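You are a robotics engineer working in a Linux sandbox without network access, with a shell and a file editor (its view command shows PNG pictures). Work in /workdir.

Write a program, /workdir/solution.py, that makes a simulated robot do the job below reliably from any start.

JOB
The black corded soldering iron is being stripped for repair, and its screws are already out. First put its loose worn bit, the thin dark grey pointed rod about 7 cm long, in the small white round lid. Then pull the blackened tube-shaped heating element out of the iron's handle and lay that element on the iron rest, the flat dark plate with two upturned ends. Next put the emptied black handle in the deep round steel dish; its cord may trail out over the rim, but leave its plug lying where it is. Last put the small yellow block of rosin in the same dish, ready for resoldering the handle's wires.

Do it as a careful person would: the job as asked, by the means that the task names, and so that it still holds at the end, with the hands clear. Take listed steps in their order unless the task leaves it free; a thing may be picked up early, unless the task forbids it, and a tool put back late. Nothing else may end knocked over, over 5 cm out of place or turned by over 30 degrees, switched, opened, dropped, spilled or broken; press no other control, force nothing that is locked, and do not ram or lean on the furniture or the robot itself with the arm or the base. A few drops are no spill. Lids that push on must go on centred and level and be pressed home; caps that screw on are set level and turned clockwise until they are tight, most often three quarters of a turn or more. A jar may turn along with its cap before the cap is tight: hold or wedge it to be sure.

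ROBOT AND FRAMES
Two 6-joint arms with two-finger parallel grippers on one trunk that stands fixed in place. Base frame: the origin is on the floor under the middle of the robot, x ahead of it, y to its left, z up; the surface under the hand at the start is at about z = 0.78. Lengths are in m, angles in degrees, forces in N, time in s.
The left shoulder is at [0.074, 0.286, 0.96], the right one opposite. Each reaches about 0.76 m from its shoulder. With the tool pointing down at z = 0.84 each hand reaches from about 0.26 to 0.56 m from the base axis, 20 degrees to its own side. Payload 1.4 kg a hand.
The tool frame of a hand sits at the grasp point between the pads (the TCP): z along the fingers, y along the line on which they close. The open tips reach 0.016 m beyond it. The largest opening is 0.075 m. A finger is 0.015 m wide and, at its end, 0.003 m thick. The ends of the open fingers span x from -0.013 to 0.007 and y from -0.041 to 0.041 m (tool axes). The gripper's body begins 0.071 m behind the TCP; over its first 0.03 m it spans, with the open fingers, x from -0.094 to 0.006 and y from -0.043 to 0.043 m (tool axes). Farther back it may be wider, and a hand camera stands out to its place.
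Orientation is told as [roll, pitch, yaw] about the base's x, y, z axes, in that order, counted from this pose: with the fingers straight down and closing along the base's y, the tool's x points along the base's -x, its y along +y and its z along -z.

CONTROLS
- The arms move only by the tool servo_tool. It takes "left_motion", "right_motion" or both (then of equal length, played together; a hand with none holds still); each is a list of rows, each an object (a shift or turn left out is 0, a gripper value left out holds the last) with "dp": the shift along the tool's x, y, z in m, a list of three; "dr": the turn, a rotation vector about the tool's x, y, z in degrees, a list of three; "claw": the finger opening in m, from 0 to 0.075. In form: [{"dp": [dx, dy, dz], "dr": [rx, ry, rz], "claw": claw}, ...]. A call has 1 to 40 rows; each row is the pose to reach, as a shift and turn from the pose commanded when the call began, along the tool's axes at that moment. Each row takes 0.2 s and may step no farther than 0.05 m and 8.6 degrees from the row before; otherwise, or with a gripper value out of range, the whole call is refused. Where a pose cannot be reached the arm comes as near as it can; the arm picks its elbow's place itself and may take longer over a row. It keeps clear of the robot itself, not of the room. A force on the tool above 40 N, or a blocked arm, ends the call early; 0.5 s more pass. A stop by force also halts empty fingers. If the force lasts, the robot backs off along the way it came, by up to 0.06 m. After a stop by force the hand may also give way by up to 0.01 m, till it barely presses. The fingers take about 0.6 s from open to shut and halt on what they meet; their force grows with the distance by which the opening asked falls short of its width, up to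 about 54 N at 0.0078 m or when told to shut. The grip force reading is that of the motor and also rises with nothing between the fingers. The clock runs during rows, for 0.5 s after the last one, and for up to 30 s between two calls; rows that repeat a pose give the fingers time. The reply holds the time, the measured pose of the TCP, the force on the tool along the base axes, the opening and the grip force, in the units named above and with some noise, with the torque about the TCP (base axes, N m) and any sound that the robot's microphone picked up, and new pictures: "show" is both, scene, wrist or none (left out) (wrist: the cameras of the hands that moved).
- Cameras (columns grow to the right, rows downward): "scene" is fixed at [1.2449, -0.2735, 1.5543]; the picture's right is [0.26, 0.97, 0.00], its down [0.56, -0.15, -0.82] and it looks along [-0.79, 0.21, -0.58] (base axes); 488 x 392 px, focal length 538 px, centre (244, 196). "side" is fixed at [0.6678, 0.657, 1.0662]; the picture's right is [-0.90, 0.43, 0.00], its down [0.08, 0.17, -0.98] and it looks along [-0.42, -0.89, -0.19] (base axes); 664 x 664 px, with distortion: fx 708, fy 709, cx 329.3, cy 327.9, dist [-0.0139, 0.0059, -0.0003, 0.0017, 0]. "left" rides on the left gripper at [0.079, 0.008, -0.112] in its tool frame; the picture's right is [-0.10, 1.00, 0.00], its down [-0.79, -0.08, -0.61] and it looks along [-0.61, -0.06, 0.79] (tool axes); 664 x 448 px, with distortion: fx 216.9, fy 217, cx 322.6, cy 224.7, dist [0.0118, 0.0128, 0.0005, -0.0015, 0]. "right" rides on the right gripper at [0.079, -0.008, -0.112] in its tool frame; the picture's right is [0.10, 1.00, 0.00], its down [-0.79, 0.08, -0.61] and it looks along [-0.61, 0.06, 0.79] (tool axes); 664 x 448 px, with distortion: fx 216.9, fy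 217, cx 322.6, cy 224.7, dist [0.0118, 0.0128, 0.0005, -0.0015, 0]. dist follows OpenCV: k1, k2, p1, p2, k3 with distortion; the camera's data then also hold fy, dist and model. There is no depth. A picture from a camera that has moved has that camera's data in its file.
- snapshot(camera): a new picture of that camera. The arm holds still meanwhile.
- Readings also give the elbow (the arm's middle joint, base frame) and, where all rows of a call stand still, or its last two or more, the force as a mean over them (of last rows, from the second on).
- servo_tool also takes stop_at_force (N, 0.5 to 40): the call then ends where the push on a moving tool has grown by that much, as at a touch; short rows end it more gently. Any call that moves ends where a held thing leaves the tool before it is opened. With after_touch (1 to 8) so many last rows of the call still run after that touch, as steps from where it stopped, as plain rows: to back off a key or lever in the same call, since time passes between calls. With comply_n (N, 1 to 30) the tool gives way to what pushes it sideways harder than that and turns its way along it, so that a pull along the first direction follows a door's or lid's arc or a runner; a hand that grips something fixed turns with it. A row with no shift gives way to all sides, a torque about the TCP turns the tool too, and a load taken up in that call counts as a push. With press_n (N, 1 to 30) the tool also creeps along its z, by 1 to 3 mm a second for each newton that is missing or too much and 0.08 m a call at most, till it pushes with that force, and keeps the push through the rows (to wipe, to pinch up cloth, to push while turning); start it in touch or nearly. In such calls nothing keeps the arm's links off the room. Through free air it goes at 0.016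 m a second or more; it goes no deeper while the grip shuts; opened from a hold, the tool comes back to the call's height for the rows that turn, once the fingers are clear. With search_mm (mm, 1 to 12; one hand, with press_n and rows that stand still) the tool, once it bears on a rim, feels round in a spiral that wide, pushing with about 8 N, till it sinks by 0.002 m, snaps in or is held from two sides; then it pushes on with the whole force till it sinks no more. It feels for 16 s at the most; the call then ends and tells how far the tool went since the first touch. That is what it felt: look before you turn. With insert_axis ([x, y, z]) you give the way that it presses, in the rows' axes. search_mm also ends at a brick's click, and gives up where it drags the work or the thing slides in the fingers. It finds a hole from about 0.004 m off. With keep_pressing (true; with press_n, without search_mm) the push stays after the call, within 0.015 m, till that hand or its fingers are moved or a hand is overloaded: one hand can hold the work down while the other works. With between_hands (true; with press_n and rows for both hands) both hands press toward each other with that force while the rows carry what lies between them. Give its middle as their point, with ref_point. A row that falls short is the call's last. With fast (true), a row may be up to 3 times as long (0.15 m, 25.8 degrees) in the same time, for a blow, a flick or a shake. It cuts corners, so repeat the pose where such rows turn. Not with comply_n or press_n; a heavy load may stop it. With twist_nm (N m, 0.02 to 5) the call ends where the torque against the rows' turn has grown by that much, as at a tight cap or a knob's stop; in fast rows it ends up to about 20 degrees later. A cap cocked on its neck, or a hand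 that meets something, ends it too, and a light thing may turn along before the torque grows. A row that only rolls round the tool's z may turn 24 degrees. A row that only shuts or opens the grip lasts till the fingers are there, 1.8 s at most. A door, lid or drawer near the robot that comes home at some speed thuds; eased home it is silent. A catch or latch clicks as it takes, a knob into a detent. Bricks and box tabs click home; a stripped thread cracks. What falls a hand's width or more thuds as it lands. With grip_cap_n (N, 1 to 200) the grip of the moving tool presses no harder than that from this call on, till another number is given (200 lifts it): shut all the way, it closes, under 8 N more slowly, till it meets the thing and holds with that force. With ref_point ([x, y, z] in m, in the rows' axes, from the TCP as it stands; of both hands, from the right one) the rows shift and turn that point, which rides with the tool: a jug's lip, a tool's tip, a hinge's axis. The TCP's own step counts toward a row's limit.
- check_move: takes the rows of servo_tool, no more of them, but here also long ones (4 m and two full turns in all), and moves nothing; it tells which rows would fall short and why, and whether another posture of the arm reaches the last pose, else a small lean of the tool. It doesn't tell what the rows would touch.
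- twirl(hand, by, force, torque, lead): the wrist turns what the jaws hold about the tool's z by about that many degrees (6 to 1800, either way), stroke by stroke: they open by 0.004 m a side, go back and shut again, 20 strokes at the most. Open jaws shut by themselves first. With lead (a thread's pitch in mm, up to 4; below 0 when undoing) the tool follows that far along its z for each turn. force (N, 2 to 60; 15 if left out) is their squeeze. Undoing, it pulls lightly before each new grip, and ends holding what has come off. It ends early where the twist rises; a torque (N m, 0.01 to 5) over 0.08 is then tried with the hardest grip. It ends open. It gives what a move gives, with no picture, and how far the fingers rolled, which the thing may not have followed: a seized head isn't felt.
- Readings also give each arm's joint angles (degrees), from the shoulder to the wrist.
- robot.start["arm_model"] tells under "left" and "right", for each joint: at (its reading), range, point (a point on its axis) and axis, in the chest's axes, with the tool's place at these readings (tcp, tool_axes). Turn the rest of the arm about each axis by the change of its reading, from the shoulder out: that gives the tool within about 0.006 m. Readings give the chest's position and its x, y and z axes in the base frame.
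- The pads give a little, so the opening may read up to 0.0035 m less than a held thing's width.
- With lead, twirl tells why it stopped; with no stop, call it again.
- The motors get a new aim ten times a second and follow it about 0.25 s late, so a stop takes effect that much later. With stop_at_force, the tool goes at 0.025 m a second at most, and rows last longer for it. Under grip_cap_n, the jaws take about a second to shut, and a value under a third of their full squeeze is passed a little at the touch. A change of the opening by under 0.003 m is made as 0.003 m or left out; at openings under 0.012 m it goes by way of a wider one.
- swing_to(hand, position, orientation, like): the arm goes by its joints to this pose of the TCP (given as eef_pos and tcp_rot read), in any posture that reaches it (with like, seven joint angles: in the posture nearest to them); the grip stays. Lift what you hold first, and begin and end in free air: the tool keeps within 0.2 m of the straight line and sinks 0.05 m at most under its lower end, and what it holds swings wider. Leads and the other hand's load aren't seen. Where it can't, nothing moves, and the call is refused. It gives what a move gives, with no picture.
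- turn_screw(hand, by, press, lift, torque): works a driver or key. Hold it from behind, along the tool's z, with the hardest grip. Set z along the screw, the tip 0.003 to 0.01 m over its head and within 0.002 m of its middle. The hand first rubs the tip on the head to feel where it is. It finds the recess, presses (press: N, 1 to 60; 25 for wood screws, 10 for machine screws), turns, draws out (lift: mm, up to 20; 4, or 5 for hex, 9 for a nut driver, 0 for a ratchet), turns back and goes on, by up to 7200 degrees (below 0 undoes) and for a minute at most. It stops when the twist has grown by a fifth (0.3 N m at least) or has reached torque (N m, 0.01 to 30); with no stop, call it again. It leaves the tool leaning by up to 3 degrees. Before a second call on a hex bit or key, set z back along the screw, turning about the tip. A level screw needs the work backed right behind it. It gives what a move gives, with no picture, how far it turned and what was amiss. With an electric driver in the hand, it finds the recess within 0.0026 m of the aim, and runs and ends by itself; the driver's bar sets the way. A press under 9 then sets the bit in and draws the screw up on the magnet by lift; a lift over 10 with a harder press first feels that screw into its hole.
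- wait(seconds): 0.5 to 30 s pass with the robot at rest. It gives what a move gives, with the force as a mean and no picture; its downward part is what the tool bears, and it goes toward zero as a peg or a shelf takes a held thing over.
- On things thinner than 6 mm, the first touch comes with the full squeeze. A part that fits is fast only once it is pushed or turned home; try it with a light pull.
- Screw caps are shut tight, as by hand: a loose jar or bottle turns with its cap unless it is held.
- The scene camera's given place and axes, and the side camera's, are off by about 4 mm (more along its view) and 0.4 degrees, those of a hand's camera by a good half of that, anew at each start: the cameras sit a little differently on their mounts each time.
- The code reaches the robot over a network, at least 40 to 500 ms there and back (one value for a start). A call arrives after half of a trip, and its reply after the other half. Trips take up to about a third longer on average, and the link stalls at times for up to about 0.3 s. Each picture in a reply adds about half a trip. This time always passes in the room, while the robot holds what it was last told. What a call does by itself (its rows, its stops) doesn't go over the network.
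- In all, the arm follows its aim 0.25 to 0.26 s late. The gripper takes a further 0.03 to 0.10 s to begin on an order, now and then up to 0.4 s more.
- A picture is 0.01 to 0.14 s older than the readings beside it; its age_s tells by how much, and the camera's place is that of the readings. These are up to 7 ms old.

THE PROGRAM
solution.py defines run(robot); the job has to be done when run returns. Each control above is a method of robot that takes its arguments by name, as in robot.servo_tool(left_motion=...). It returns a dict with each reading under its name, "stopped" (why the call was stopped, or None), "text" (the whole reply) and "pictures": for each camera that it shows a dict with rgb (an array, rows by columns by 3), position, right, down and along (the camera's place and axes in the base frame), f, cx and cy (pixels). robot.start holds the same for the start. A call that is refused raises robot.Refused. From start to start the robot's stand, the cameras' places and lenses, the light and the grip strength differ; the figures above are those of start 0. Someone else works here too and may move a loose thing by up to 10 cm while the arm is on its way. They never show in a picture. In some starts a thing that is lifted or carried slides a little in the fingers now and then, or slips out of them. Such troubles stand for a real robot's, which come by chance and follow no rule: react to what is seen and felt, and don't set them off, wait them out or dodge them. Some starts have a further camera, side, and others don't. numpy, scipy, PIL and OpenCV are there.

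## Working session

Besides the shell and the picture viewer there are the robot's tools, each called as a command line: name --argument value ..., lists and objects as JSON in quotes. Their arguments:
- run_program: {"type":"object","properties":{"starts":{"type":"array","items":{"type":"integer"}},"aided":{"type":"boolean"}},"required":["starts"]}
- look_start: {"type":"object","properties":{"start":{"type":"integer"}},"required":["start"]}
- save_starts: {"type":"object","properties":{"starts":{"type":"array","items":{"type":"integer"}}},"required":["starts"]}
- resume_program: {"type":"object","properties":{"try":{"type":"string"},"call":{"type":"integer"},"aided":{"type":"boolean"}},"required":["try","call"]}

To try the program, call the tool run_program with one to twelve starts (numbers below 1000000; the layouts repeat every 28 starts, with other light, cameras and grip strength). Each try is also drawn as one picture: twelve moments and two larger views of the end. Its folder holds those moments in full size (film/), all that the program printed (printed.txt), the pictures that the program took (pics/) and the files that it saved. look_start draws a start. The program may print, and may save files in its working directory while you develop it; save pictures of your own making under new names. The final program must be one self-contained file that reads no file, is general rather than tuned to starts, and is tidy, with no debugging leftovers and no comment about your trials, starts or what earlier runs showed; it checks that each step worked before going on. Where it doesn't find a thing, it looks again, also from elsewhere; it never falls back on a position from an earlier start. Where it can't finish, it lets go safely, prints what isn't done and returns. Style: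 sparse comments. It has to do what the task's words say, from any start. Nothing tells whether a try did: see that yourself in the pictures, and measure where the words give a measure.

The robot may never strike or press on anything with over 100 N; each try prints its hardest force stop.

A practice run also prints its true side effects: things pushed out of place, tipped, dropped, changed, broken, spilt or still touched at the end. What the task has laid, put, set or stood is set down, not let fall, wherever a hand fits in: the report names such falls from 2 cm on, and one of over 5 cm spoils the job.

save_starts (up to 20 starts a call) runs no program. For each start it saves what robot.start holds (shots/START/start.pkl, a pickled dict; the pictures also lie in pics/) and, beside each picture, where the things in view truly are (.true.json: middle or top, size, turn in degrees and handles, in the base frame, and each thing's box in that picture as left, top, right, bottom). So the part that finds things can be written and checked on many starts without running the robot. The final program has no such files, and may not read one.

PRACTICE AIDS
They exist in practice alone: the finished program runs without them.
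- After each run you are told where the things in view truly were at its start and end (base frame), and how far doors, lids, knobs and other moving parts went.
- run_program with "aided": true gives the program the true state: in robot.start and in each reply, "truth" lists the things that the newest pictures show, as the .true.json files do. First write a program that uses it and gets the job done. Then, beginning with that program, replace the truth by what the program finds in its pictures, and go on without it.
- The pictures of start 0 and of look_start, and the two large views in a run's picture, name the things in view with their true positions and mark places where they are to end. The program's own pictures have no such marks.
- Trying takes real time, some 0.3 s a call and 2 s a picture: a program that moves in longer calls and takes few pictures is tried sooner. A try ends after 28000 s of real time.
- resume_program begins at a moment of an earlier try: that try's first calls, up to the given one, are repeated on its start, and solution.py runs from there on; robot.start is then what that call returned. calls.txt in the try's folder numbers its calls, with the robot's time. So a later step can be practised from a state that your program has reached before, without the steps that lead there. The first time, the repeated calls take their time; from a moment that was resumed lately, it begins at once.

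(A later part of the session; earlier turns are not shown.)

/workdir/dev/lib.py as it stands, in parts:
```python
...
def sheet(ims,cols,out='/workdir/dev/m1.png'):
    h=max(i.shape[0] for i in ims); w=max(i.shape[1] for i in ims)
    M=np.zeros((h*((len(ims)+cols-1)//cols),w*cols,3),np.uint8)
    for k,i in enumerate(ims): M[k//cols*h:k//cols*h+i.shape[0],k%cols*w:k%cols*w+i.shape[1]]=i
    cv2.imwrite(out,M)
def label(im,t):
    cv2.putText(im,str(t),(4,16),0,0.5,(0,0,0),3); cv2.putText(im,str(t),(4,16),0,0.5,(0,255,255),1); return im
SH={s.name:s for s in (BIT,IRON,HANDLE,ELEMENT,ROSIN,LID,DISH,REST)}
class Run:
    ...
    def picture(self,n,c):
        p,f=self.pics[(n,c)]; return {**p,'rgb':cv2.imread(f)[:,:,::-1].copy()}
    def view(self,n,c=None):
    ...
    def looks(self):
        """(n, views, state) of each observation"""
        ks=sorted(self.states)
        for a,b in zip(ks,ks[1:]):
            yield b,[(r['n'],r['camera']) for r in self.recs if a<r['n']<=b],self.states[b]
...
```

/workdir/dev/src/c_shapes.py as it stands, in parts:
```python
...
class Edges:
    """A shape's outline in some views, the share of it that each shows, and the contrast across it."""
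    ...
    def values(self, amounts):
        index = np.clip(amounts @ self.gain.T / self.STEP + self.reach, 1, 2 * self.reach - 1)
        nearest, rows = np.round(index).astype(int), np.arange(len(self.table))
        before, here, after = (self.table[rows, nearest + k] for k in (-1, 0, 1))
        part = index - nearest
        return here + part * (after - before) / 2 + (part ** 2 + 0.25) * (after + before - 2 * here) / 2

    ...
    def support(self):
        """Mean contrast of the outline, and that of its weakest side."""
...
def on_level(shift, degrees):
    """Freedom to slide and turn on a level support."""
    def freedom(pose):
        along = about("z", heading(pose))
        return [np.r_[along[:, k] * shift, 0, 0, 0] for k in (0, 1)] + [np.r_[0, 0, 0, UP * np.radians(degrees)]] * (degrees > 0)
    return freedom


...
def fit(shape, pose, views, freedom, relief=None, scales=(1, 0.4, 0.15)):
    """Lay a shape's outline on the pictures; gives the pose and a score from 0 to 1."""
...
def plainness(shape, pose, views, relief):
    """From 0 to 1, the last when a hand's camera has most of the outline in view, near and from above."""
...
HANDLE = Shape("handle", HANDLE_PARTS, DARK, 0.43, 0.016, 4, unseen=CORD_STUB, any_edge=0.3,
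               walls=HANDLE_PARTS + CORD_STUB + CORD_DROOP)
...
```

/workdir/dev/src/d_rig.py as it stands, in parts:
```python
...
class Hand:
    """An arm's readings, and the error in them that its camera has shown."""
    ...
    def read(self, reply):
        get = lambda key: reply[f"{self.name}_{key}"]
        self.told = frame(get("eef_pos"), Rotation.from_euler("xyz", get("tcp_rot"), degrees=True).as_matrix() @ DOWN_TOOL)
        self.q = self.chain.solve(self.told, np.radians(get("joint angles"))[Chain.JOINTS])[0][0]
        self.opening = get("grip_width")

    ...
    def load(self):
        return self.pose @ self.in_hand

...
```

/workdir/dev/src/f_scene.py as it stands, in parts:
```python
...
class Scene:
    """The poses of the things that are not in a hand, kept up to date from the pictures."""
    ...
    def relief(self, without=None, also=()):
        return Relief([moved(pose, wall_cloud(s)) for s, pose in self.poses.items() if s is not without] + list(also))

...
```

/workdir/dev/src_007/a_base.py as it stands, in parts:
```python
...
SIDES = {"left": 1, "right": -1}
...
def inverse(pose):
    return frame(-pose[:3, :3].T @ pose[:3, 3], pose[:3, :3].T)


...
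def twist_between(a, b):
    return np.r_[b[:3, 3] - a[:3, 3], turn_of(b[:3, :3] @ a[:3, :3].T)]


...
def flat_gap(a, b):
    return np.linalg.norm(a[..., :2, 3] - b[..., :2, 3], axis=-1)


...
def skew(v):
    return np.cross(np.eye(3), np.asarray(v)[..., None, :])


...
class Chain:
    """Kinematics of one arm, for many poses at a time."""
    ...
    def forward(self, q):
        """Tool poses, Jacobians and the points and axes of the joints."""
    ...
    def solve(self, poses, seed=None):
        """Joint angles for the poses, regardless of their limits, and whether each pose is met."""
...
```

View /workdir/dev/m1.png

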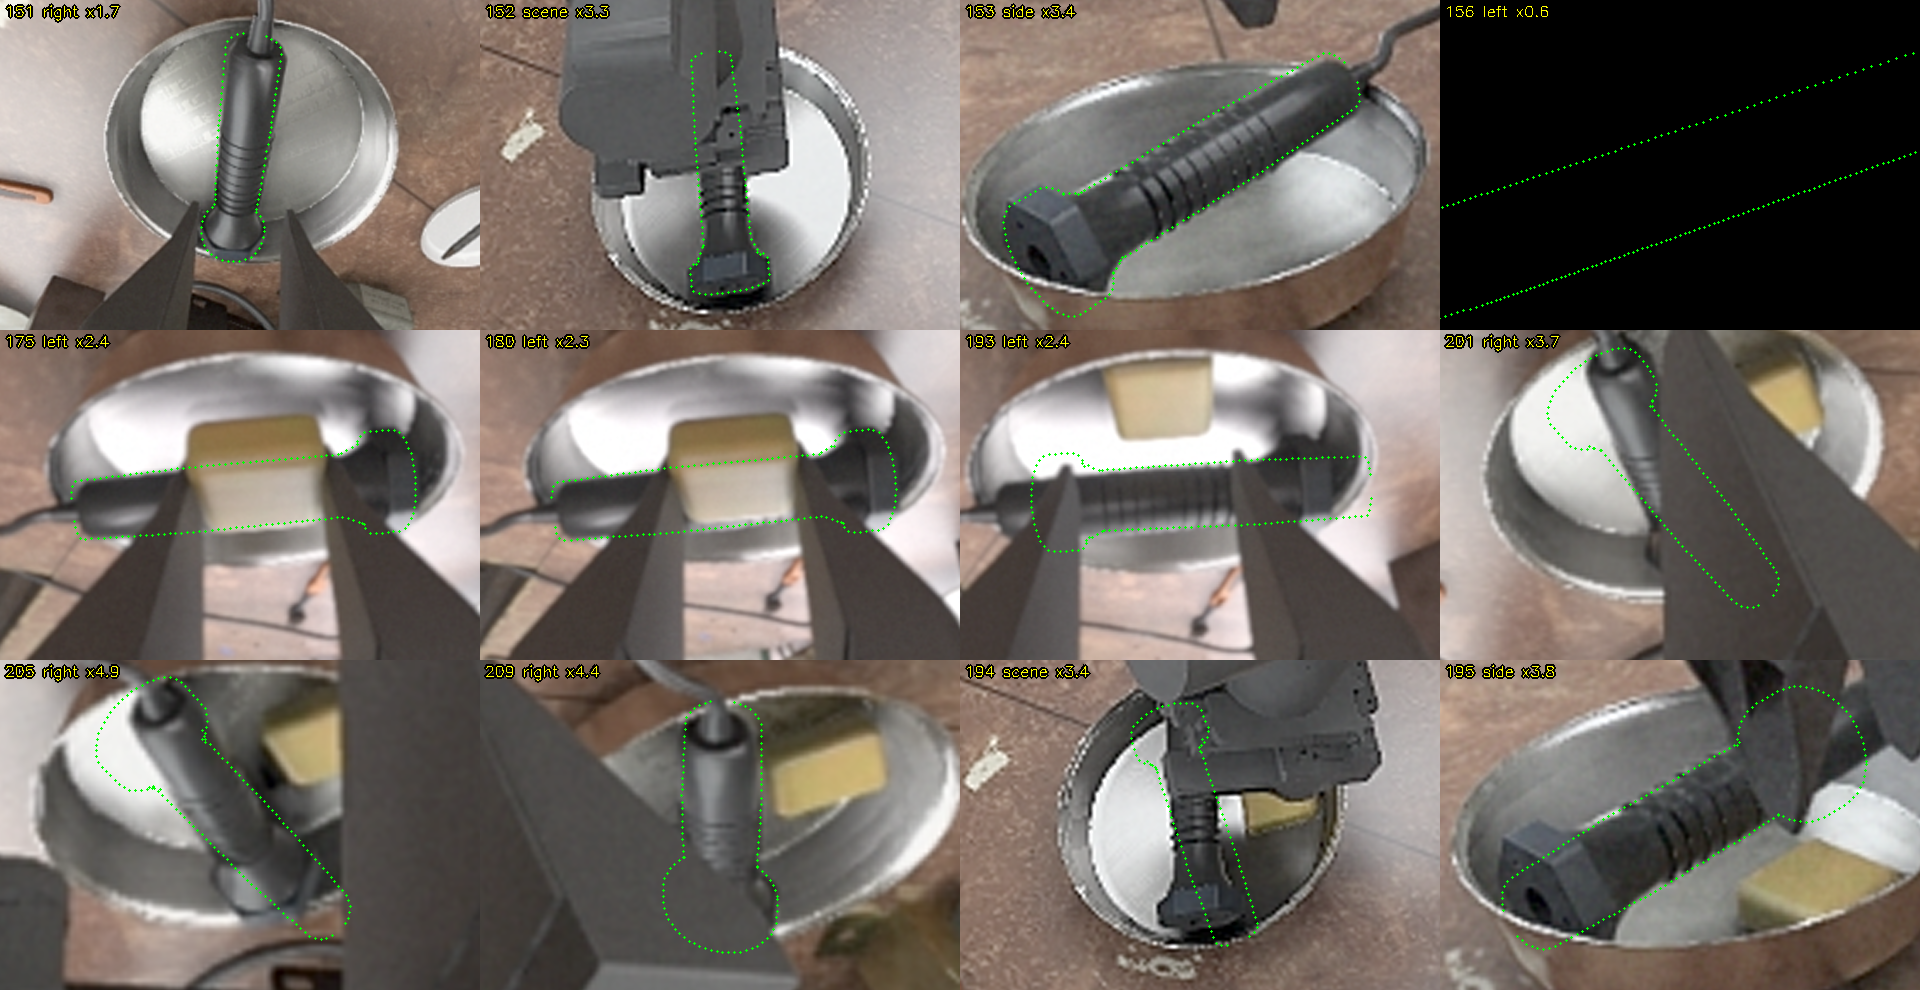

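```bash
cd /workdir && cat > dev/e7.py <<'EOF'
exec(open('/workdir/dev/lib.py').read())
import copy,os
def variant(cue,any_edge):
    s=copy.copy(HANDLE); s.cue=np.array(cue,np.float32); s.any_edge=any_edge; return s
V={'base':HANDLE,'bright':variant((.5,.5,.5),0),'mix':variant((1.2,0,.3),0.2)}
out={True:[],False:[]}
def both(sh,p,views,rel,fr=on_level(0.006,5)):
    q,s=fit(sh,p,views,fr,rel)
    m,w=Edges(sh,q,views,np.array(fr(q))*0.01,rel).support()
    return [m,w]
for tag in sorted(os.listdir('/workdir/runs'))[3:]:
    R=Run(tag)
    if 'handle' not in R.states[max(R.states)]['poses']: continue
    final=next(st['poses']['handle'] for n,recs,st in R.looks() if 'handle' in st['poses'])
    for n,recs,st in R.looks():
        if 'handle' in st['held'] and flat_gap(st['held']['handle'],final)<0.1: continue
        sc=Scene(); sc.poses={SH[k]:p for k,p in st['poses'].items()}; rel=sc.relief(HANDLE)
        on='handle' in st['poses']; p=final
        if not on and n%3: continue
        views=[R.view(*r) for r in recs]
        for v in views: v.clear_for={}
        if plainness(HANDLE,p,views,rel)<0.7: continue
        row=sum((both(sh,p,views,rel) for sh in V.values()),[])
        out[on].append(row)
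        if on and row[0]+row[1]<0.92: print(tag,n,np.round(row,2),flush=True)
print(list(V))
for k,a in out.items(): print(k,len(a)); print(np.percentile(a,[0,10,50,90,100],axis=0).round(2))
EOF
timeout 570 python3 dev/e7.py
```

```text
006_start1 188 [0.55 0.33 0.54 0.32 0.57 0.35]
006_start1 205 [0.51 0.32 0.46 0.21 0.5  0.26]
006_start2 169 [0.26 0.16 0.23 0.15 0.26 0.19]
006_start2 174 [0.32 0.2  0.29 0.14 0.32 0.15]
006_start2 178 [0.24 0.17 0.3  0.15 0.23 0.16]
006_start2 182 [0.23 0.16 0.2  0.12 0.22 0.14]
006_start2 189 [0.23 0.18 0.21 0.14 0.23 0.16]
006_start2 193 [0.36 0.32 0.29 0.26 0.32 0.28]
006_start2 211 [0.3  0.18 0.29 0.25 0.31 0.27]
007_start3 161 [ 0.55 -0.01  0.33  0.1   0.38  0.05]
007_start3 166 [0.63 0.26 0.47 0.24 0.64 0.28]
007_start3 207 [0.41 0.36 0.36 0.3  0.41 0.38]
007_start3 218 [0.46 0.33 0.42 0.33 0.46 0.38]
007_start3 222 [ 0.61 -0.22  0.6  -0.07  0.62 -0.07]
007_start3 256 [0.49 0.29 0.45 0.31 0.5  0.34]
007_start3 262 [0.46 0.29 0.44 0.31 0.46 0.34]
007_start3 269 [0.61 0.28 0.56 0.3  0.6  0.35]
007_start3 273 [0.57 0.28 0.39 0.37 0.62 0.46]
007_start3 277 [0.5  0.26 0.47 0.29 0.51 0.31]
007_start3 288 [0.6  0.29 0.52 0.38 0.63 0.52]
007_start3 292 [0.57 0.29 0.56 0.38 0.61 0.44]
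007_start3 296 [0.51 0.27 0.45 0.31 0.5  0.35]
007_start3 302 [0.44 0.3  0.41 0.31 0.45 0.34]
007_start3 310 [0.58 0.27 0.38 0.27 0.52 0.43]
007_start4 259 [ 0.65  0.1   0.63 -0.06  0.66  0.01]
007_start4 277 [0.6  0.3  0.57 0.44 0.59 0.22]
007_start4 284 [0.57 0.34 0.5  0.12 0.54 0.16]
007_start6 184 [0.68 0.22 0.65 0.06 0.68 0.12]
007_start6 230 [ 0.73  0.18  0.7  -0.09  0.72 -0.02]
008_start11 188 [0.57 0.25 0.59 0.35 0.58 0.21]
008_start8 153 [ 0.69  0.07  0.68 -0.06  0.71 -0.  ]
008_start8 177 [0.66 0.08 0.65 0.03 0.68 0.06]
008_start8 182 [0.64 0.07 0.62 0.03 0.65 0.05]
008_start8 195 [0.62 0.07 0.6  0.01 0.62 0.03]
008_start8 199 [0.55 0.32 0.53 0.23 0.55 0.28]
008_start8 211 [0.77 0.14 0.76 0.03 0.78 0.06]
008_start9 186 [0.62 0.27 0.64 0.47 0.67 0.49]
008_start9 195 [0.66 0.17 0.66 0.45 0.7  0.49]
['base', 'bright', 'mix']
True 144
[[ 0.23 -0.22  0.2  -0.38  0.22 -0.2 ]
 [ 0.51  0.19  0.42  0.04  0.47  0.13]
 [ 0.69  0.44  0.65  0.35  0.69  0.41]
 [ 0.79  0.64  0.79  0.57  0.82  0.63]
 [ 0.81  0.73  0.82  0.72  0.83  0.75]]
False 82
[[ 0.09 -0.15  0.02 -0.35  0.05 -0.28]
 [ 0.12  0.01  0.08 -0.04  0.1  -0.02]
 [ 0.19  0.12  0.16  0.09  0.19  0.11]
 [ 0.23  0.18  0.22  0.16  0.24  0.19]
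 [ 0.24  0.22  0.25  0.22  0.27  0.24]]
```

```bash
cd /workdir && cat > dev/e8.py <<'EOF'
exec(open('/workdir/dev/lib.py').read())
import os
np.set_printoptions(precision=1)
DATA={}
for tag in sorted(os.listdir('/workdir/runs'))[3:]:
    R=Run(tag)
    st={**R.log[0][2],'pictures':{c:R.picture(0,c) for c in SIDES}}
    for h in SIDES:
        H=Hand(h,st); rows=[]
        first=min(R.states)
        for r in R.recs:
            if r['camera']!=h or not r.get('located'): continue
            n=r['n']
            H.read(R.calls[n][2] if n else R.log[0][2])
            if n>first: true=r['hands'][h][0]; mount=inverse(true)@r['pose']
            rows.append((n,H.q.copy(),H.told.copy(),r['pose']))
        DATA[tag,h]=(H.chain.__dict__,[(n,q,told,cam@inverse(mount)) for n,q,told,cam in rows])
pickle.dump(DATA,open('/workdir/dev/e8.pkl','wb'))
for key in [('008_start8','left'),('008_start8','right')]:
    print(key)
    for n,q,told,true in DATA[key][1]:
        t=twist_between(told,true); print(n,np.degrees(q),told[:3,3]*1000,t[:3]*1000,np.degrees(t[3:]))
EOF
python3 dev/e8.py
```

```text
Traceback (most recent call last):
  File "/workdir/dev/e8.py", line 14, in <module>
    H.read(R.calls[n][2] if n else R.log[0][2])
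    ~~~~~~^^^^^^^^^^^^^^^^^^^^^^^^^^^^^^^^^^^^^
  File "/workdir/dev/src/d_rig.py", line 26, in read
    self.told = frame(get("eef_pos"), Rotation.from_euler("xyz", get("tcp_rot"), degrees=True).as_matrix() @ DOWN_TOOL)
                      ~~~^^^^^^^^^^^
  File "/workdir/dev/src/d_rig.py", line 25, in <lambda>
    get = lambda key: reply[f"{self.name}_{key}"]
                      ~~~~~^^^^^^^^^^^^^^^^^^^^^^
KeyError: 'left_eef_pos'
```

```bash
cd /workdir && sed -i "s/H.read(R.calls\[n\]\[2\] if n else R.log\[0\]\[2\])/H.read(next((R.calls[m][2] for m in range(n,0,-1) if 'left_eef_pos' in R.calls[m][2]),R.log[0][2]))/" dev/e8.py && python3 dev/e8.py
```

```text
('008_start8', 'left')
0 [44.9 19.  74.  87.1 90.4 44.7] [ 266.7   51.7 1016.1] [ -4.5 -14.2  -1.1] [-3.8 -4.5  1.4]
2 [30.9 13.3 96.2 70.4 90.1 31.1] [300.8 129.4 951.2] [-0.7 -9.1 -0.2] [-2.8 -5.4  1.2]
4 [22.7 32.9 74.1 73.9 90.3 22.6] [395.7 141.6 927.9] [ 0.7 -5.6 -0.8] [-1.9 -5.7  1.3]
6 [-0.3 16.3 93.  70.5 90.  -0.1] [361.7 301.5 948.9] [3.7 3.7 0.7] [ 0.1 -6.2  1.2]
9 [46.9 40.3 84.8 59.9 90.8 45.6] [294.3   6.8 832.9] [ -2.9 -11.   -3.1] [-3.8 -4.6  1.5]
14 [45.8 40.8 89.6 54.3 90.8 43.7] [295.5  17.4 809.6] [ -3.9 -11.9  -3. ] [-3.7 -4.6  1.3]
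20 [45.3 42.1 89.8 52.8 90.4 43.8] [297.7  17.4 799.9] [ -4.2 -11.5  -2.9] [-3.7 -4.5  1.2]
28 [45.5 40.4 87.3 56.9 90.2 43.4] [298.4  14.8 822. ] [ -3.1 -10.9  -3.1] [-3.6 -4.6  1.4]
32 [14.3 54.5 62.1 61.8 79.7 28.6] [481.7 139.8 822.1] [ 0.1 -0.9  0.6] [-1.  -5.7  1.2]
37 [15.6 57.6 59.4 61.8 79.8 30.2] [484.3 127.8 809.1] [ 0.6 -0.1  0.4] [-1.2 -5.7  1.4]
43 [15.8 58.1 59.9 61.1 79.9 30. ] [482.9 127.5 802.7] [0.4 0.2 0.3] [-1.1 -5.6  1.3]
52 [15.8 55.3 51.4 70.6 79.6 30.4] [489.8 124.  862.1] [-0.5  0.1  0.6] [-1.2 -5.5  1.4]
85 [ 29.5  22.5 101.   38.1  61.5 -46. ] [385.6  56.  885.7] [-1.1 -3.3  7.6] [-2.  -4.7  1.4]
90 [ 31.1  25.3 106.   30.4  61.6 -44.2] [375.9  48.5 849.2] [-2.2 -4.7  7.7] [-2.3 -4.6  1.2]
97 [ 32.7  28.8 105.6  25.7  62.5 -42.5] [380.5  34.1 830.3] [-2.  -4.1  8.2] [-2.3 -4.5  1.3]
108 [ 28.   24.6 112.3  26.7  60.8 -47.6] [369.9  75.6 828.3] [-1.6 -4.1  7.7] [-1.9 -4.7  1.1]
112 [ 17.3   6.  147.4  -7.8 101.2  11.7] [363.4 230.  809.1] [-0.8 -1.  15.1] [-2.5 -5.8  0.9]
117 [ 18.1   9.6 148.1 -12.4 101.9  11.9] [365.2 226.6 795.8] [-0.7 -0.9 15.1] [-2.6 -5.8  1.1]
123 [ 18.2  11.1 149.  -15.8 102.   12. ] [367.  225.6 790.5] [-1.3 -0.5 15.9] [-2.5 -5.7  1. ]
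129 [ 18.3  -2.6 143.9   2.  102.1  12. ] [368.2 225.6 853.2] [-1.5 -1.5 15.5] [-2.6 -5.7  1. ]
156 [ 66.1  48.6  71.1  41.5  79.7 -21.6] [ 249.  -162.2  824.6] [ -9.8 -12.9   1.5] [-4.2 -2.4  1.5]
161 [ 64.7  49.3  73.5  38.   78.3 -23.4] [ 257.9 -159.   809.5] [ -9.9 -12.6   2.1] [-4.1 -2.5  1.4]
166 [ 64.6  50.6  74.2  36.   78.8 -22.9] [ 259.8 -158.4  796.2] [-10.7 -12.8   1.8] [-4.  -2.6  1.2]
171 [ 64.5  49.5  71.8  39.8  78.7 -22.7] [ 261.  -158.7  814.8] [-11.7 -12.9   1.2] [-3.9 -2.6  1.2]
175 [ 32.5  60.1  44.4  56.4  79.9 -20.3] [508.1  -2.9 848. ] [-5.4 -5.   5.5] [-2.6 -4.5  1.2]
180 [ 33.4  63.3  40.4  56.6  80.2 -19.7] [511.6 -14.2 838.6] [-4.6 -2.7  5.8] [-2.7 -4.5  1.5]
185 [ 33.7  65.2  42.7  53.3  80.4 -19.7] [509.7 -15.9 811.9] [-4.5 -2.6  5.6] [-2.7 -4.5  1.5]
193 [ 33.7  67.9  27.7  67.   80.5 -19.5] [507.6 -14.4 853.4] [-10.4   0.7   2.3] [-2.5 -4.5  1.5]
('008_start8', 'right')
0 [13.3  9.7 86.4 83.6 89.7 13.5] [ 322.9 -226.6 1013.3] [-0.7  2.1  2.7] [0.6 1.1 3.6]
2 [30.5 13.5 96.4 70.  89.7 30.7] [ 302.  -130.1  949.6] [0.3 0.1 3. ] [-0.   1.2  3.4]
4 [22.4 33.2 73.3 73.8 90.  22.5] [ 399.8 -141.5  929.2] [-0.4  2.2  2.9] [0.3 1.2 3.7]
6 [ 0.2 15.7 93.7 70.7 90.5  0.3] [ 357.9 -300.4  949. ] [-0.8  5.   2.6] [1.  1.1 3.8]
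57 [ 43.9  18.  115.4  41.2 109.2  78.6] [311.3 -77.8 841.7] [-1.9 -0.3  0.2] [-1.6  2.2  3.4]
62 [ 45.1  21.3 119.   33.5 109.1  79.4] [307.6 -70.8 811.6] [-1.3 -0.5  0.5] [-1.8  2.1  3.3]
68 [ 44.9  22.8 120.3  30.3 109.1  79.7] [308.4 -71.5 798.9] [-2.   0.2  0.5] [-1.9  2.   3.5]
76 [ 44.9  20.4 119.1  35.1 108.9  79.3] [304.  -75.1 815. ] [-2.4  0.1  0. ] [-1.8  2.2  3.4]
81 [ 29.3  29.9  98.1  47.2  76.9 -66. ] [ 395.6 -113.4  839.7] [4.5 2.5 0.7] [0.  0.5 3.6]
85 [ 29.3  29.9  98.   47.3  76.9 -65.9] [ 395.9 -113.4  840.1] [4.6 2.4 0.7] [0.1 0.4 3.7]
90 [ 29.3  29.9  98.1  47.2  77.  -65.9] [ 396.1 -113.4  840.2] [4.5 2.3 0.8] [0.1 0.5 3.7]
97 [ 29.3  29.8  98.   47.2  77.  -65.9] [ 396.2 -113.4  840.5] [4.7 2.3 0.8] [0.1 0.5 3.7]
108 [ 23.5  28.1 100.7  48.4  76.6 -72.3] [ 401.1 -154.4  840. ] [4.1 3.6 1. ] [0.3 0.5 3.7]
134 [26.8 61.4 36.9 71.2 90.   0.2] [509.3 -73.4 866.1] [ 1.4 -2.   0.8] [-0.6  1.3  3.6]
138 [26.8 56.6 51.5 59.4 90.   0.7] [506.7 -73.9 842.5] [ 1.4 -2.2 -0.2] [-0.8  1.3  3.7]
142 [26.9 56.7 54.1 56.1 90.   0.5] [507.9 -72.7 830.3] [ 1.8 -2.6  0.3] [-0.8  1.2  3.5]
151 [26.8 57.2 40.1 68.7 90.   0.4] [513.2 -70.5 888.4] [ 1.3 -1.8  0.4] [-0.9  1.2  3.6]
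197 [ -4.2  -2.  107.1  72.6  90.1  -1. ] [ 287.9 -318.   976.2] [-1.3  5.4  2.1] [1.  0.9 3.8]
201 [21.6 31.8 74.5 72.3 90.9 25.6] [ 404.4 -145.8  931.6] [-0.1  0.3  2.8] [0.3 1.4 3.5]
205 [31.1 12.2 98.5 68.2 90.9 34.6] [ 300.2 -128.7  946.4] [-0.1  0.1  2.4] [-0.2  1.4  3.6]
209 [-0.4 14.4 95.7 68.7 90.5  3. ] [ 357.1 -301.3  946.6] [-0.9  4.7  2.7] [0.9 0.9 3.8]
```

```bash
cd /workdir && cat > dev/e9.py <<'EOF'
exec(open('/workdir/dev/lib.py').read())
np.set_printoptions(precision=1)
DATA=pickle.load(open('/workdir/dev/e8.pkl','rb'))
SEQ=[]
for key,(cd,rows) in DATA.items():
    ch=Chain.__new__(Chain); ch.__dict__.update(cd); seq=[]
    for n,q,told,true in rows:
        (P,),(J,),pts,ax=ch.forward(q)
        R=P[:3,:3]; tool=np.zeros((6,6)); tool[:3,:3]=R; tool[3:,3:]=R
        base=np.eye(6); base[:3,3:]=-skew(P[:3,3]-[0.4,0,0.8])
        grav=np.array([np.cross(P[:3,3]-pts[0,i],[0,0,-1])@ax[0,i] for i in range(6)])
        seq.append(dict(n=n,q=q,J=J,tool=tool,base=base,grav=J*grav,e=twist_between(P,true),p=P[:3,3]))
    SEQ.append((key,seq))
def run(sj,stp,str_,sbp,sbr,sg,noise,carry,wrot=0.2,ell=None,show=False):
    errs=[]
    pr=np.r_[np.broadcast_to(sj,6),[stp]*3,[str_]*3,[sbp]*3,[sbr]*3,[sg]*6]+1e-9
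    w=np.array([1,1,1,wrot,wrot,wrot])
    for key,seq in SEQ:
        G=[np.c_[s['J'],s['tool'],s['base'],s['grav']]*pr for s in seq]
        for k in range(4,len(seq)):
            if np.linalg.norm(seq[k]['q']-seq[k-1]['q'])<0.3: continue
            A=np.concatenate([g*w[:,None] for g in G[:k]]); b=np.concatenate([s['e']*w for s in seq[:k]])
            x=np.linalg.solve(A.T@A+noise**2*np.eye(A.shape[1]),A.T@b)
            pred=G[k]@x+carry*(seq[k-1]['e']-G[k-1]@x)
            d=seq[k]['e']-pred; errs.append([np.linalg.norm(d[:3])*1000,abs(d[2])*1000,np.degrees(np.linalg.norm(d[3:]))])
            if show and errs[-1][0]>8: print(key,seq[k]['n'],d[:3]*1000)
    return np.percentile(errs,[50,90,100],axis=0).T.ravel()
print('now   ',run(0.045,0,0,0,0,0,0.002,1))
print('now c0',run(0.045,0,0,0,0,0,0.002,0))
for c in (0,0.5,1):
    print('tool',c,run(0.03,0.005,0.05,0,0,0,0.002,c))
    print('tool+base',c,run(0.03,0.005,0.05,0.004,0.005,0,0.002,c))
    print('tool+base+grav',c,run(0.03,0.005,0.05,0.004,0.005,0.03,0.002,c))
    print('tool big',c,run(0.03,0.015,0.05,0.004,0.005,0,0.002,c))
run(0.03,0.015,0.05,0.004,0.005,0,0.002,1,show=True)
for key,seq in SEQ:
    pr=np.r_[[0.03]*6,[0.015]*3,[0.05]*3,[0.004]*3,[0.005]*3]; w=np.array([1,1,1,.2,.2,.2])
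    A=np.concatenate([np.c_[s['J'],s['tool'],s['base']]*pr*w[:,None] for s in seq]); b=np.concatenate([s['e']*w for s in seq])
    x=np.linalg.solve(A.T@A+0.002**2*np.eye(18),A.T@b); r=(b-A@x).reshape(-1,6); x=x*pr
    print(key,np.degrees(x[:6]),x[6:9]*1000,np.degrees(x[9:12]),x[12:15]*1000,np.degrees(x[15:]),'rms',r.std(0)*1000)
EOF
python3 dev/e9.py
```

```text
now    [ 5.2 12.2 25.   1.9  5.9 21.8  0.6  1.3  4. ]
now c0 [ 4.5  9.3 25.8  2.   5.2 15.6  0.6  1.1  2.5]
tool 0 [ 4.5 10.7 29.1  2.1  4.7 15.6  0.5  1.2  2.9]
tool+base 0 [ 2.6  6.3 17.7  1.   2.8 14.4  0.4  1.1  2.4]
tool+base+grav 0 [ 2.5  6.3 21.9  0.9  2.6 18.8  0.4  1.1  3.1]
tool big 0 [ 2.6  7.8 21.7  1.   3.2 14.4  0.4  1.1  2.4]
tool 0.5 [ 4.2 10.7 29.2  1.9  5.  18.5  0.6  1.3  3.4]
tool+base 0.5 [ 2.6  6.3 21.5  0.8  2.8 18.   0.5  1.1  3.1]
tool+base+grav 0.5 [ 2.5  6.4 24.   0.9  2.8 20.5  0.4  1.1  3.5]
tool big 0.5 [ 2.8  7.8 21.7  0.8  3.3 18.   0.4  1.2  3.1]
tool 1 [ 4.3 11.2 29.4  2.   5.4 21.4  0.7  1.4  4. ]
tool+base 1 [ 2.9  6.3 25.4  0.8  3.1 21.7  0.5  1.2  3.9]
tool+base+grav 1 [ 2.9  6.6 26.1  1.   3.  22.1  0.4  1.2  3.9]
tool big 1 [ 3.   7.8 25.4  0.9  3.6 21.7  0.5  1.2  3.9]
('006_start1', 'left') 79 [13.6  7.3 -2. ]
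('006_start2', 'right') 59 [-4.2 -6.4  5.4]
('006_start2', 'right') 79 [-7.1  1.1  3.9]
('006_start2', 'right') 137 [ 6.9  1.5 11. ]
('006_start2', 'right') 141 [-10.9  -7.1 -21.7]
('007_start3', 'left') 78 [2.6 8.8 0.5]
('007_start3', 'right') 52 [ 8.3  3.  -9.7]
('007_start5', 'right') 56 [ 4.4  0.5 -8.3]
('007_start6', 'left') 79 [9.5 7.  0.1]
('008_start10', 'left') 75 [ 9.4  5.7 -0. ]
('008_start10', 'right') 50 [ 8.2  4.  -8.7]
('008_start3', 'left') 74 [1.3 9.3 0.7]
('008_start3', 'right') 50 [ 7.9  2.6 -9.8]
('008_start4', 'right') 68 [8.3 2.1 0.7]
('008_start8', 'left') 85 [-14.1 -13.5   9.6]
('008_start8', 'right') 81 [7.8 2.7 0.5]
('008_start9', 'left') 78 [13.2  9.2 -0.5]
('006_start0', 'left') [-0.1  0.6  0.2 -0.3 -0.  -0.5] [ 1.1 -0.9 -2. ] [0.  0.1 1.3] [2.1 1.2 1.7] [ 0.3 -0.7 -0.1] rms [0.7 0.9 0.7 0.4 0.5 0.5]
('006_start0', 'right') [ 0.9  0.1  0.5  1.8  2.6 -0.6] [-1.  -0.9 -1.9] [-0.1 -0.1 -1.7] [ 8.5  1.9 -1.5] [-0.3 -0.4  0.2] rms [0.6 0.9 0.4 0.9 0.5 0.5]
('006_start1', 'left') [-0.1  1.   0.2  2.3  0.1  0.3] [ 1.1 -2.7 -2.9] [ 0.3  0.4 -0.7] [11.3 -1.  -0.2] [ 0.4 -1.  -0.3] rms [1.2 1.2 0.8 0.6 0.6 0.5]
('006_start1', 'right') [ 0.4  0.2  0.1 -2.4  1.7  0.3] [ 0.4  1.2 -1.7] [-0.   0.   0.8] [-8.5 -1.3  1.8] [-0.  -0.1 -0.2] rms [0.5 0.9 0.5 0.5 0.7 0.4]
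('006_start2', 'left') [-0.2  0.3  0.4 -0.2 -0.9  0.7] [ 0.7 -1.5 -1.5] [ 0.3  0.4 -2. ] [1.4 1.4 2.1] [ 0.2 -0.6 -0.1] rms [0.5 0.6 0.6 0.5 0.4 0.4]
('006_start2', 'right') [ 0.7  0.5  0.  -2.9  2.1 -0. ] [-3.4  2.3  1.7] [ 0.1  0.1 -0.1] [-12.2  -2.2   2.2] [-0.3 -0.3 -0.2] rms [2.  1.5 3.6 1.2 1.9 0.4]
('007_start3', 'left') [-1.1  0.7  0.1  2.  -2.9  0.1] [ 0.3 -1.  -1. ] [ 0.2  0.3 -0.4] [8.7 4.5 0. ] [ 0.3 -0.4 -0.3] rms [0.7 0.8 0.5 0.3 0.5 0.4]
('007_start3', 'right') [-0.6  0.1  0.6  3.  -0.7  0.2] [-0.5  0.6 -1. ] [0.1 0.  0.6] [12.3  2.4 -2.2] [-0.3 -0.1  0.2] rms [0.5 0.7 0.4 0.4 0.7 0.4]
('007_start4', 'left') [-0.2  0.2  1.2 -1.7 -0.8 -0.2] [ 1.1  0.2 -0.4] [ 0.2 -0.2  0.5] [0.2 2.3 4.8] [ 0.4 -0.7 -0.1] rms [0.8 1.1 0.8 0.6 0.5 0.7]
('007_start4', 'right') [ 0.2  0.3 -0.2  2.   1.8 -1.2] [-0.4 -2.  -1.7] [-0.  -0.  -3.2] [ 6.2  6.1 -3.1] [-0.3 -0.4 -0. ] rms [0.8 1.  0.6 0.6 0.5 0.3]
('007_start5', 'left') [ 0.5  0.6 -0.1 -2.5  0.7 -0.1] [ 0.7  0.  -2.6] [-0.2  0.2  0.4] [-7.1  4.5  1.8] [ 0.2 -0.6  0. ] rms [0.6 0.8 0.6 0.6 0.5 0.5]
('007_start5', 'right') [-1.1  0.3  0.3  1.8 -2.  -0.1] [-0.3  0.5  0.3] [-0.2 -0.  -0.3] [6.5 1.7 0.1] [-0.3 -0.1  0.1] rms [0.6 0.8 0.5 0.4 0.7 0.3]
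('007_start6', 'left') [-0.5  0.7  0.3  3.1 -0.6  0.5] [ 0.3 -2.1 -3.6] [ 0.3 -0.  -1.4] [13.1 -0.8 -0. ] [ 0.1 -0.6 -0.3] rms [1.1 1.2 0.7 0.5 0.6 0.4]
('007_start6', 'right') [-0.2  0.   0.8 -1.9 -0.3 -0. ] [-1.1  0.1 -2.2] [ 0.1 -0.2 -0. ] [-5.1 -3.5  0.5] [-0.2 -0.2 -0. ] rms [0.5 0.7 0.5 0.5 0.7 0.3]
('008_start10', 'left') [ 0.3  0.3  0.6  2.4  1.8 -0.1] [ 0.6 -0.9 -2.1] [0.  0.  0.2] [10.6 -2.2  1. ] [-0.1 -0.4 -0.2] rms [1.  0.9 0.7 0.4 0.6 0.4]
('008_start10', 'right') [ 0.2  0.7  0.1  3.   2.  -0.7] [-1.5 -0.3 -0.6] [-0.2  0.1 -2.1] [ 9.4  3.2 -0.9] [-0.3 -0.1  0.2] rms [0.9 0.9 0.6 0.4 1.  0.5]
('008_start11', 'left') [-1.1  0.7  0.4  0.5 -3.  -0. ] [ 0.7 -0.9 -2.2] [-0.   0.1  0. ] [6.  3.4 1.4] [ 0.3 -0.7 -0.2] rms [0.7 0.9 0.7 0.5 0.6 0.4]
('008_start11', 'right') [-0.1  0.5 -0.4  0.4 -0.1 -1. ] [-0.2 -1.2 -0.2] [-0.1 -0.4 -2.6] [-0.2  2.  -0.3] [-0.3 -0.2 -0.1] rms [0.7 0.8 0.4 0.6 0.7 0.4]
('008_start3', 'left') [-1.   0.6  0.1  2.  -2.8  0.1] [ 0.5 -0.9 -1.8] [ 0.3  0.3 -0.4] [ 8.8  4.1 -0.7] [ 0.2 -0.3 -0.3] rms [0.7 0.8 0.5 0.4 0.6 0.5]
('008_start3', 'right') [-0.7  0.5  0.2  2.9 -0.6  0.2] [-0.9  1.  -0.7] [-0.   0.   0.5] [ 9.7  1.8 -1.1] [-0.2  0.   0.2] rms [0.6 0.9 0.5 0.2 0.9 0.3]
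('008_start4', 'left') [-0.3  0.6  0.8 -1.4 -0.7 -0.2] [ 0.2 -0.1 -1.9] [ 0.3 -0.1  0.5] [-0.7  2.7  3.6] [ 0.4 -1.  -0.1] rms [0.8 0.9 0.7 0.6 0.5 0.5]
('008_start4', 'right') [ 0.1  0.2  0.1  1.6  1.9 -1.2] [-0.5 -1.8  0.3] [-0.1 -0.  -3.2] [ 5.6  6.2 -0.4] [-0.3 -0.2 -0. ] rms [0.5 1.  0.4 0.6 0.5 0.3]
('008_start8', 'left') [ 0.1  1.2 -1.1 -5.2  0.4  0.3] [ 1.3 -2.  -2.6] [ 0.4 -0.  -0.9] [-20.1   8.1   4.4] [ 0.2 -0.7  0.3] rms [1.5 1.4 1.  0.7 0.5 0.5]
('008_start8', 'right') [-0.5  0.2  0.   1.1 -0.9 -1.1] [ 0.6 -2.7 -2.2] [-0.1 -0.  -3.1] [ 5.1  6.  -0.1] [-0.2 -0.1 -0.1] rms [0.3 0.9 0.4 0.4 0.5 0.4]
('008_start9', 'left') [0.1 0.4 0.5 3.3 1.7 0.6] [-0.2 -2.6 -4.5] [ 0.3  0.2 -1.5] [14.5 -2.4 -1.6] [ 0.1 -0.7 -0.3] rms [1.3 1.1 0.7 0.6 0.6 0.6]
('008_start9', 'right') [-0.7  0.1  0.4 -0.1 -1.6 -0.5] [-0.4 -0.7 -1.2] [-0.1 -0.1 -1.2] [-0.6 -1.2 -0.4] [-0.2 -0.2  0. ] rms [0.8 0.8 0.5 0.5 0.7 0.4]
```

```bash
cd /workdir && cat > dev/e10.py <<'EOF'
exec(open('/workdir/dev/e9.py').read().split("print('now   '")[0])
SEQ=[(k,s) for k,s in SEQ if k[0]!='006_start2']
print('now',run(0.045,0,0,0,0,0,0.002,1))
for c in (1,0.5):
  for sj in (0.03,np.array([.01,.01,.01,.045,.045,.045])):
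    for sbp in (0.01,0.03):
        for noise in (0.001,0.002):
            print(c,sj,sbp,noise,run(sj,0,0,sbp,0,0,noise,c),' +rot',run(sj,0,0,sbp,0.008,0,noise,c),' +tool',run(sj,0.002,0.01,sbp,0.008,0,noise,c))
run(np.array([.01,.01,.01,.045,.045,.045]),0,0,0.02,0.008,0,0.001,1,show=True)
EOF
python3 dev/e10.py
```

```text
now [ 5.3 12.2 23.5  1.9  5.8 21.2  0.6  1.2  2.1]
1 0.03 0.01 0.001 [ 2.8  6.  10.2  1.1  3.7  8.9  0.5  1.1  1.9]  +rot [2.5 3.9 8.  0.7 1.6 2.9 0.4 0.7 1.5]  +tool [2.2 3.4 7.3 0.6 1.5 2.7 0.4 0.8 1.6]
1 0.03 0.01 0.002 [ 2.9  6.1 10.1  1.2  3.5  8.8  0.5  1.1  2.1]  +rot [2.7 4.6 8.1 0.7 1.8 3.2 0.4 0.9 1.9]  +tool [2.4 3.9 7.3 0.7 1.9 3.4 0.5 0.9 1.6]
1 0.03 0.03 0.001 [ 2.8  6.  10.2  1.2  3.6  8.9  0.5  1.1  1.9]  +rot [2.3 3.9 8.  0.7 1.6 2.8 0.4 0.7 1.5]  +tool [2.  3.4 7.3 0.6 1.4 2.7 0.4 0.8 1.6]
1 0.03 0.03 0.002 [ 2.9  6.1 10.2  1.2  3.5  8.8  0.5  1.1  2.1]  +rot [2.7 4.5 8.1 0.7 1.8 3.2 0.4 0.9 1.9]  +tool [2.4 3.9 7.3 0.7 1.8 3.2 0.5 0.9 1.6]
1 [0. 0. 0. 0. 0. 0.] 0.01 0.001 [ 2.9  6.  10.2  1.   3.4  8.8  0.5  1.1  1.8]  +rot [2.5 4.  8.  0.6 1.5 2.7 0.4 0.7 1.4]  +tool [2.3 3.4 7.4 0.6 1.4 2.7 0.4 0.9 1.8]
1 [0. 0. 0. 0. 0. 0.] 0.01 0.002 [ 2.8  6.3 10.3  1.   3.4  8.6  0.5  1.1  1.8]  +rot [2.6 4.9 8.1 0.7 1.8 3.2 0.4 0.8 1.6]  +tool [2.4 4.3 7.5 0.7 1.9 3.1 0.5 0.9 1.7]
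1 [0. 0. 0. 0. 0. 0.] 0.03 0.001 [ 2.9  6.1 10.2  1.   3.4  8.9  0.5  1.1  1.8]  +rot [2.5 4.  8.1 0.6 1.5 2.7 0.4 0.7 1.4]  +tool [2.2 3.4 7.4 0.6 1.4 2.7 0.4 0.9 1.7]
1 [0. 0. 0. 0. 0. 0.] 0.03 0.002 [ 2.8  6.4 10.3  0.9  3.4  8.6  0.5  1.1  1.8]  +rot [2.6 4.7 8.1 0.6 1.8 3.2 0.4 0.9 1.6]  +tool [2.4 4.  7.5 0.7 1.8 3.1 0.4 0.9 1.7]
0.5 0.03 0.01 0.001 [2.6 5.3 9.4 1.  2.9 8.  0.4 1.  1.6]  +rot [2.2 3.7 9.1 0.6 1.6 2.9 0.3 0.6 1.3]  +tool [1.9 3.3 8.4 0.6 1.5 2.7 0.4 0.8 1.5]
0.5 0.03 0.01 0.002 [2.6 5.2 9.4 1.  3.  8.  0.4 1.  1.7]  +rot [2.4 4.3 9.  0.6 1.7 3.  0.3 0.8 1.6]  +tool [2.3 3.8 8.4 0.6 1.9 3.1 0.4 0.8 1.4]
0.5 0.03 0.03 0.001 [2.6 5.3 9.4 1.  2.9 8.  0.4 1.  1.5]  +rot [2.2 3.7 9.1 0.6 1.6 2.9 0.3 0.6 1.3]  +tool [1.9 3.3 8.4 0.6 1.4 2.7 0.4 0.8 1.5]
0.5 0.03 0.03 0.002 [2.6 5.2 9.3 1.  2.9 8.  0.4 1.  1.7]  +rot [2.4 4.2 9.  0.6 1.8 2.9 0.3 0.8 1.6]  +tool [2.2 3.7 8.3 0.6 1.8 3.  0.4 0.8 1.5]
0.5 [0. 0. 0. 0. 0. 0.] 0.01 0.001 [2.6 5.1 9.4 0.9 2.8 7.9 0.4 1.  1.5]  +rot [2.3 3.8 9.2 0.6 1.5 2.9 0.3 0.6 1.2]  +tool [2.1 3.4 8.6 0.6 1.4 2.8 0.4 0.8 1.7]
0.5 [0. 0. 0. 0. 0. 0.] 0.01 0.002 [2.6 5.5 9.5 0.9 2.7 7.8 0.4 1.  1.5]  +rot [2.3 4.4 9.4 0.6 1.8 3.2 0.3 0.7 1.4]  +tool [2.2 3.9 8.8 0.6 1.8 3.1 0.4 0.8 1.6]
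0.5 [0. 0. 0. 0. 0. 0.] 0.03 0.001 [2.6 5.1 9.4 0.9 2.8 7.9 0.4 1.  1.5]  +rot [2.3 3.8 9.2 0.6 1.5 2.9 0.3 0.6 1.2]  +tool [2.  3.3 8.6 0.6 1.4 2.7 0.4 0.8 1.6]
0.5 [0. 0. 0. 0. 0. 0.] 0.03 0.002 [2.6 5.4 9.5 0.9 2.6 7.8 0.4 1.  1.5]  +rot [2.3 4.3 9.3 0.6 1.8 3.2 0.3 0.7 1.4]  +tool [2.2 3.7 8.8 0.6 1.7 3.1 0.4 0.8 1.6]
('007_start6', 'left') 228 [ 5.1 -6.1  1.1]
```

```bash
cd /workdir && cat > dev/e11.py <<'EOF'
exec(open('/workdir/dev/e9.py').read().split("print('now   '")[0])
for key,seq in SEQ:
    pr=np.r_[[0.03]*6,[0.003]*3,[0.01]*3,[0.03]*3,[0.008]*3]; w=np.array([1,1,1,.2,.2,.2])
    A=np.concatenate([np.c_[s['J'],s['tool'],s['base']]*pr*w[:,None] for s in seq]); b=np.concatenate([s['e']*w for s in seq])
    x=np.linalg.solve(A.T@A+0.001**2*np.eye(18),A.T@b); r=(b-A@x).reshape(-1,6); x=x*pr
    print(key,'rms',r.std(0)*1000,[(s['n'],(d[:3]*1000).round(1).tolist()) for s,d in zip(seq,r) if np.linalg.norm(d[:3])>0.0028])
EOF
python3 dev/e11.py; python3 - <<'EOF'
exec(open('/workdir/dev/lib.py').read())
R=Run('008_start8')
sheet([label(R.view(n,'left').rgb[:,:,::-1].copy(),n) for n in (175,185,193,197)],2)
EOF
```

```text
('006_start0', 'left') rms [0.7 0.8 0.6 0.3 0.5 0.5] []
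('006_start0', 'right') rms [0.5 0.6 0.5 0.5 0.5 0.4] []
('006_start1', 'left') rms [1.1 1.  0.7 0.4 0.6 0.5] [(190, [-2.2, -1.4, -1.8]), (194, [-1.9, -1.7, -1.3])]
('006_start1', 'right') rms [0.6 0.9 0.4 0.4 0.6 0.4] []
('006_start2', 'left') rms [0.4 0.6 0.4 0.2 0.4 0.4] []
('006_start2', 'right') rms [2.  1.5 3.6 1.2 1.9 0.4] [(137, [7.2, 3.0, 12.6]), (141, [-4.6, -4.6, -9.2])]
('007_start3', 'left') rms [0.7 0.7 0.5 0.3 0.5 0.4] []
('007_start3', 'right') rms [0.4 0.6 0.5 0.4 0.7 0.4] []
('007_start4', 'left') rms [0.8 0.9 0.7 0.3 0.5 0.6] [(24, [2.4, 2.4, 3.0])]
('007_start4', 'right') rms [0.8 0.9 0.7 0.5 0.5 0.3] [(240, [-3.0, -0.7, -1.0])]
('007_start5', 'left') rms [0.6 0.8 0.4 0.4 0.5 0.6] []
('007_start5', 'right') rms [0.6 0.7 0.5 0.4 0.7 0.3] []
('007_start6', 'left') rms [1.  1.  0.7 0.3 0.6 0.4] [(224, [-3.8, 3.1, -1.7])]
('007_start6', 'right') rms [0.4 0.8 0.4 0.4 0.6 0.4] []
('008_start10', 'left') rms [0.9 0.8 0.7 0.3 0.5 0.4] [(168, [-2.6, 0.0, -1.7])]
('008_start10', 'right') rms [0.7 0.8 0.7 0.5 0.9 0.4] []
('008_start11', 'left') rms [0.6 0.8 0.6 0.3 0.6 0.4] []
('008_start11', 'right') rms [0.7 0.8 0.5 0.4 0.7 0.4] []
('008_start3', 'left') rms [0.7 0.7 0.5 0.3 0.6 0.5] []
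('008_start3', 'right') rms [0.5 0.8 0.5 0.3 0.8 0.4] []
('008_start4', 'left') rms [0.7 0.8 0.5 0.4 0.4 0.5] []
('008_start4', 'right') rms [0.5 0.8 0.5 0.3 0.6 0.3] []
('008_start8', 'left') rms [1.5 1.4 0.8 0.7 0.5 0.5] [(6, [2.2, -2.5, -0.9]), (193, [-5.9, 4.6, -2.3])]
('008_start8', 'right') rms [0.3 0.8 0.4 0.3 0.5 0.4] []
('008_start9', 'left') rms [1.2 1.  0.7 0.4 0.7 0.6] [(173, [-3.1, -0.6, -1.0])]
('008_start9', 'right') rms [0.7 0.8 0.5 0.4 0.7 0.4] []
```

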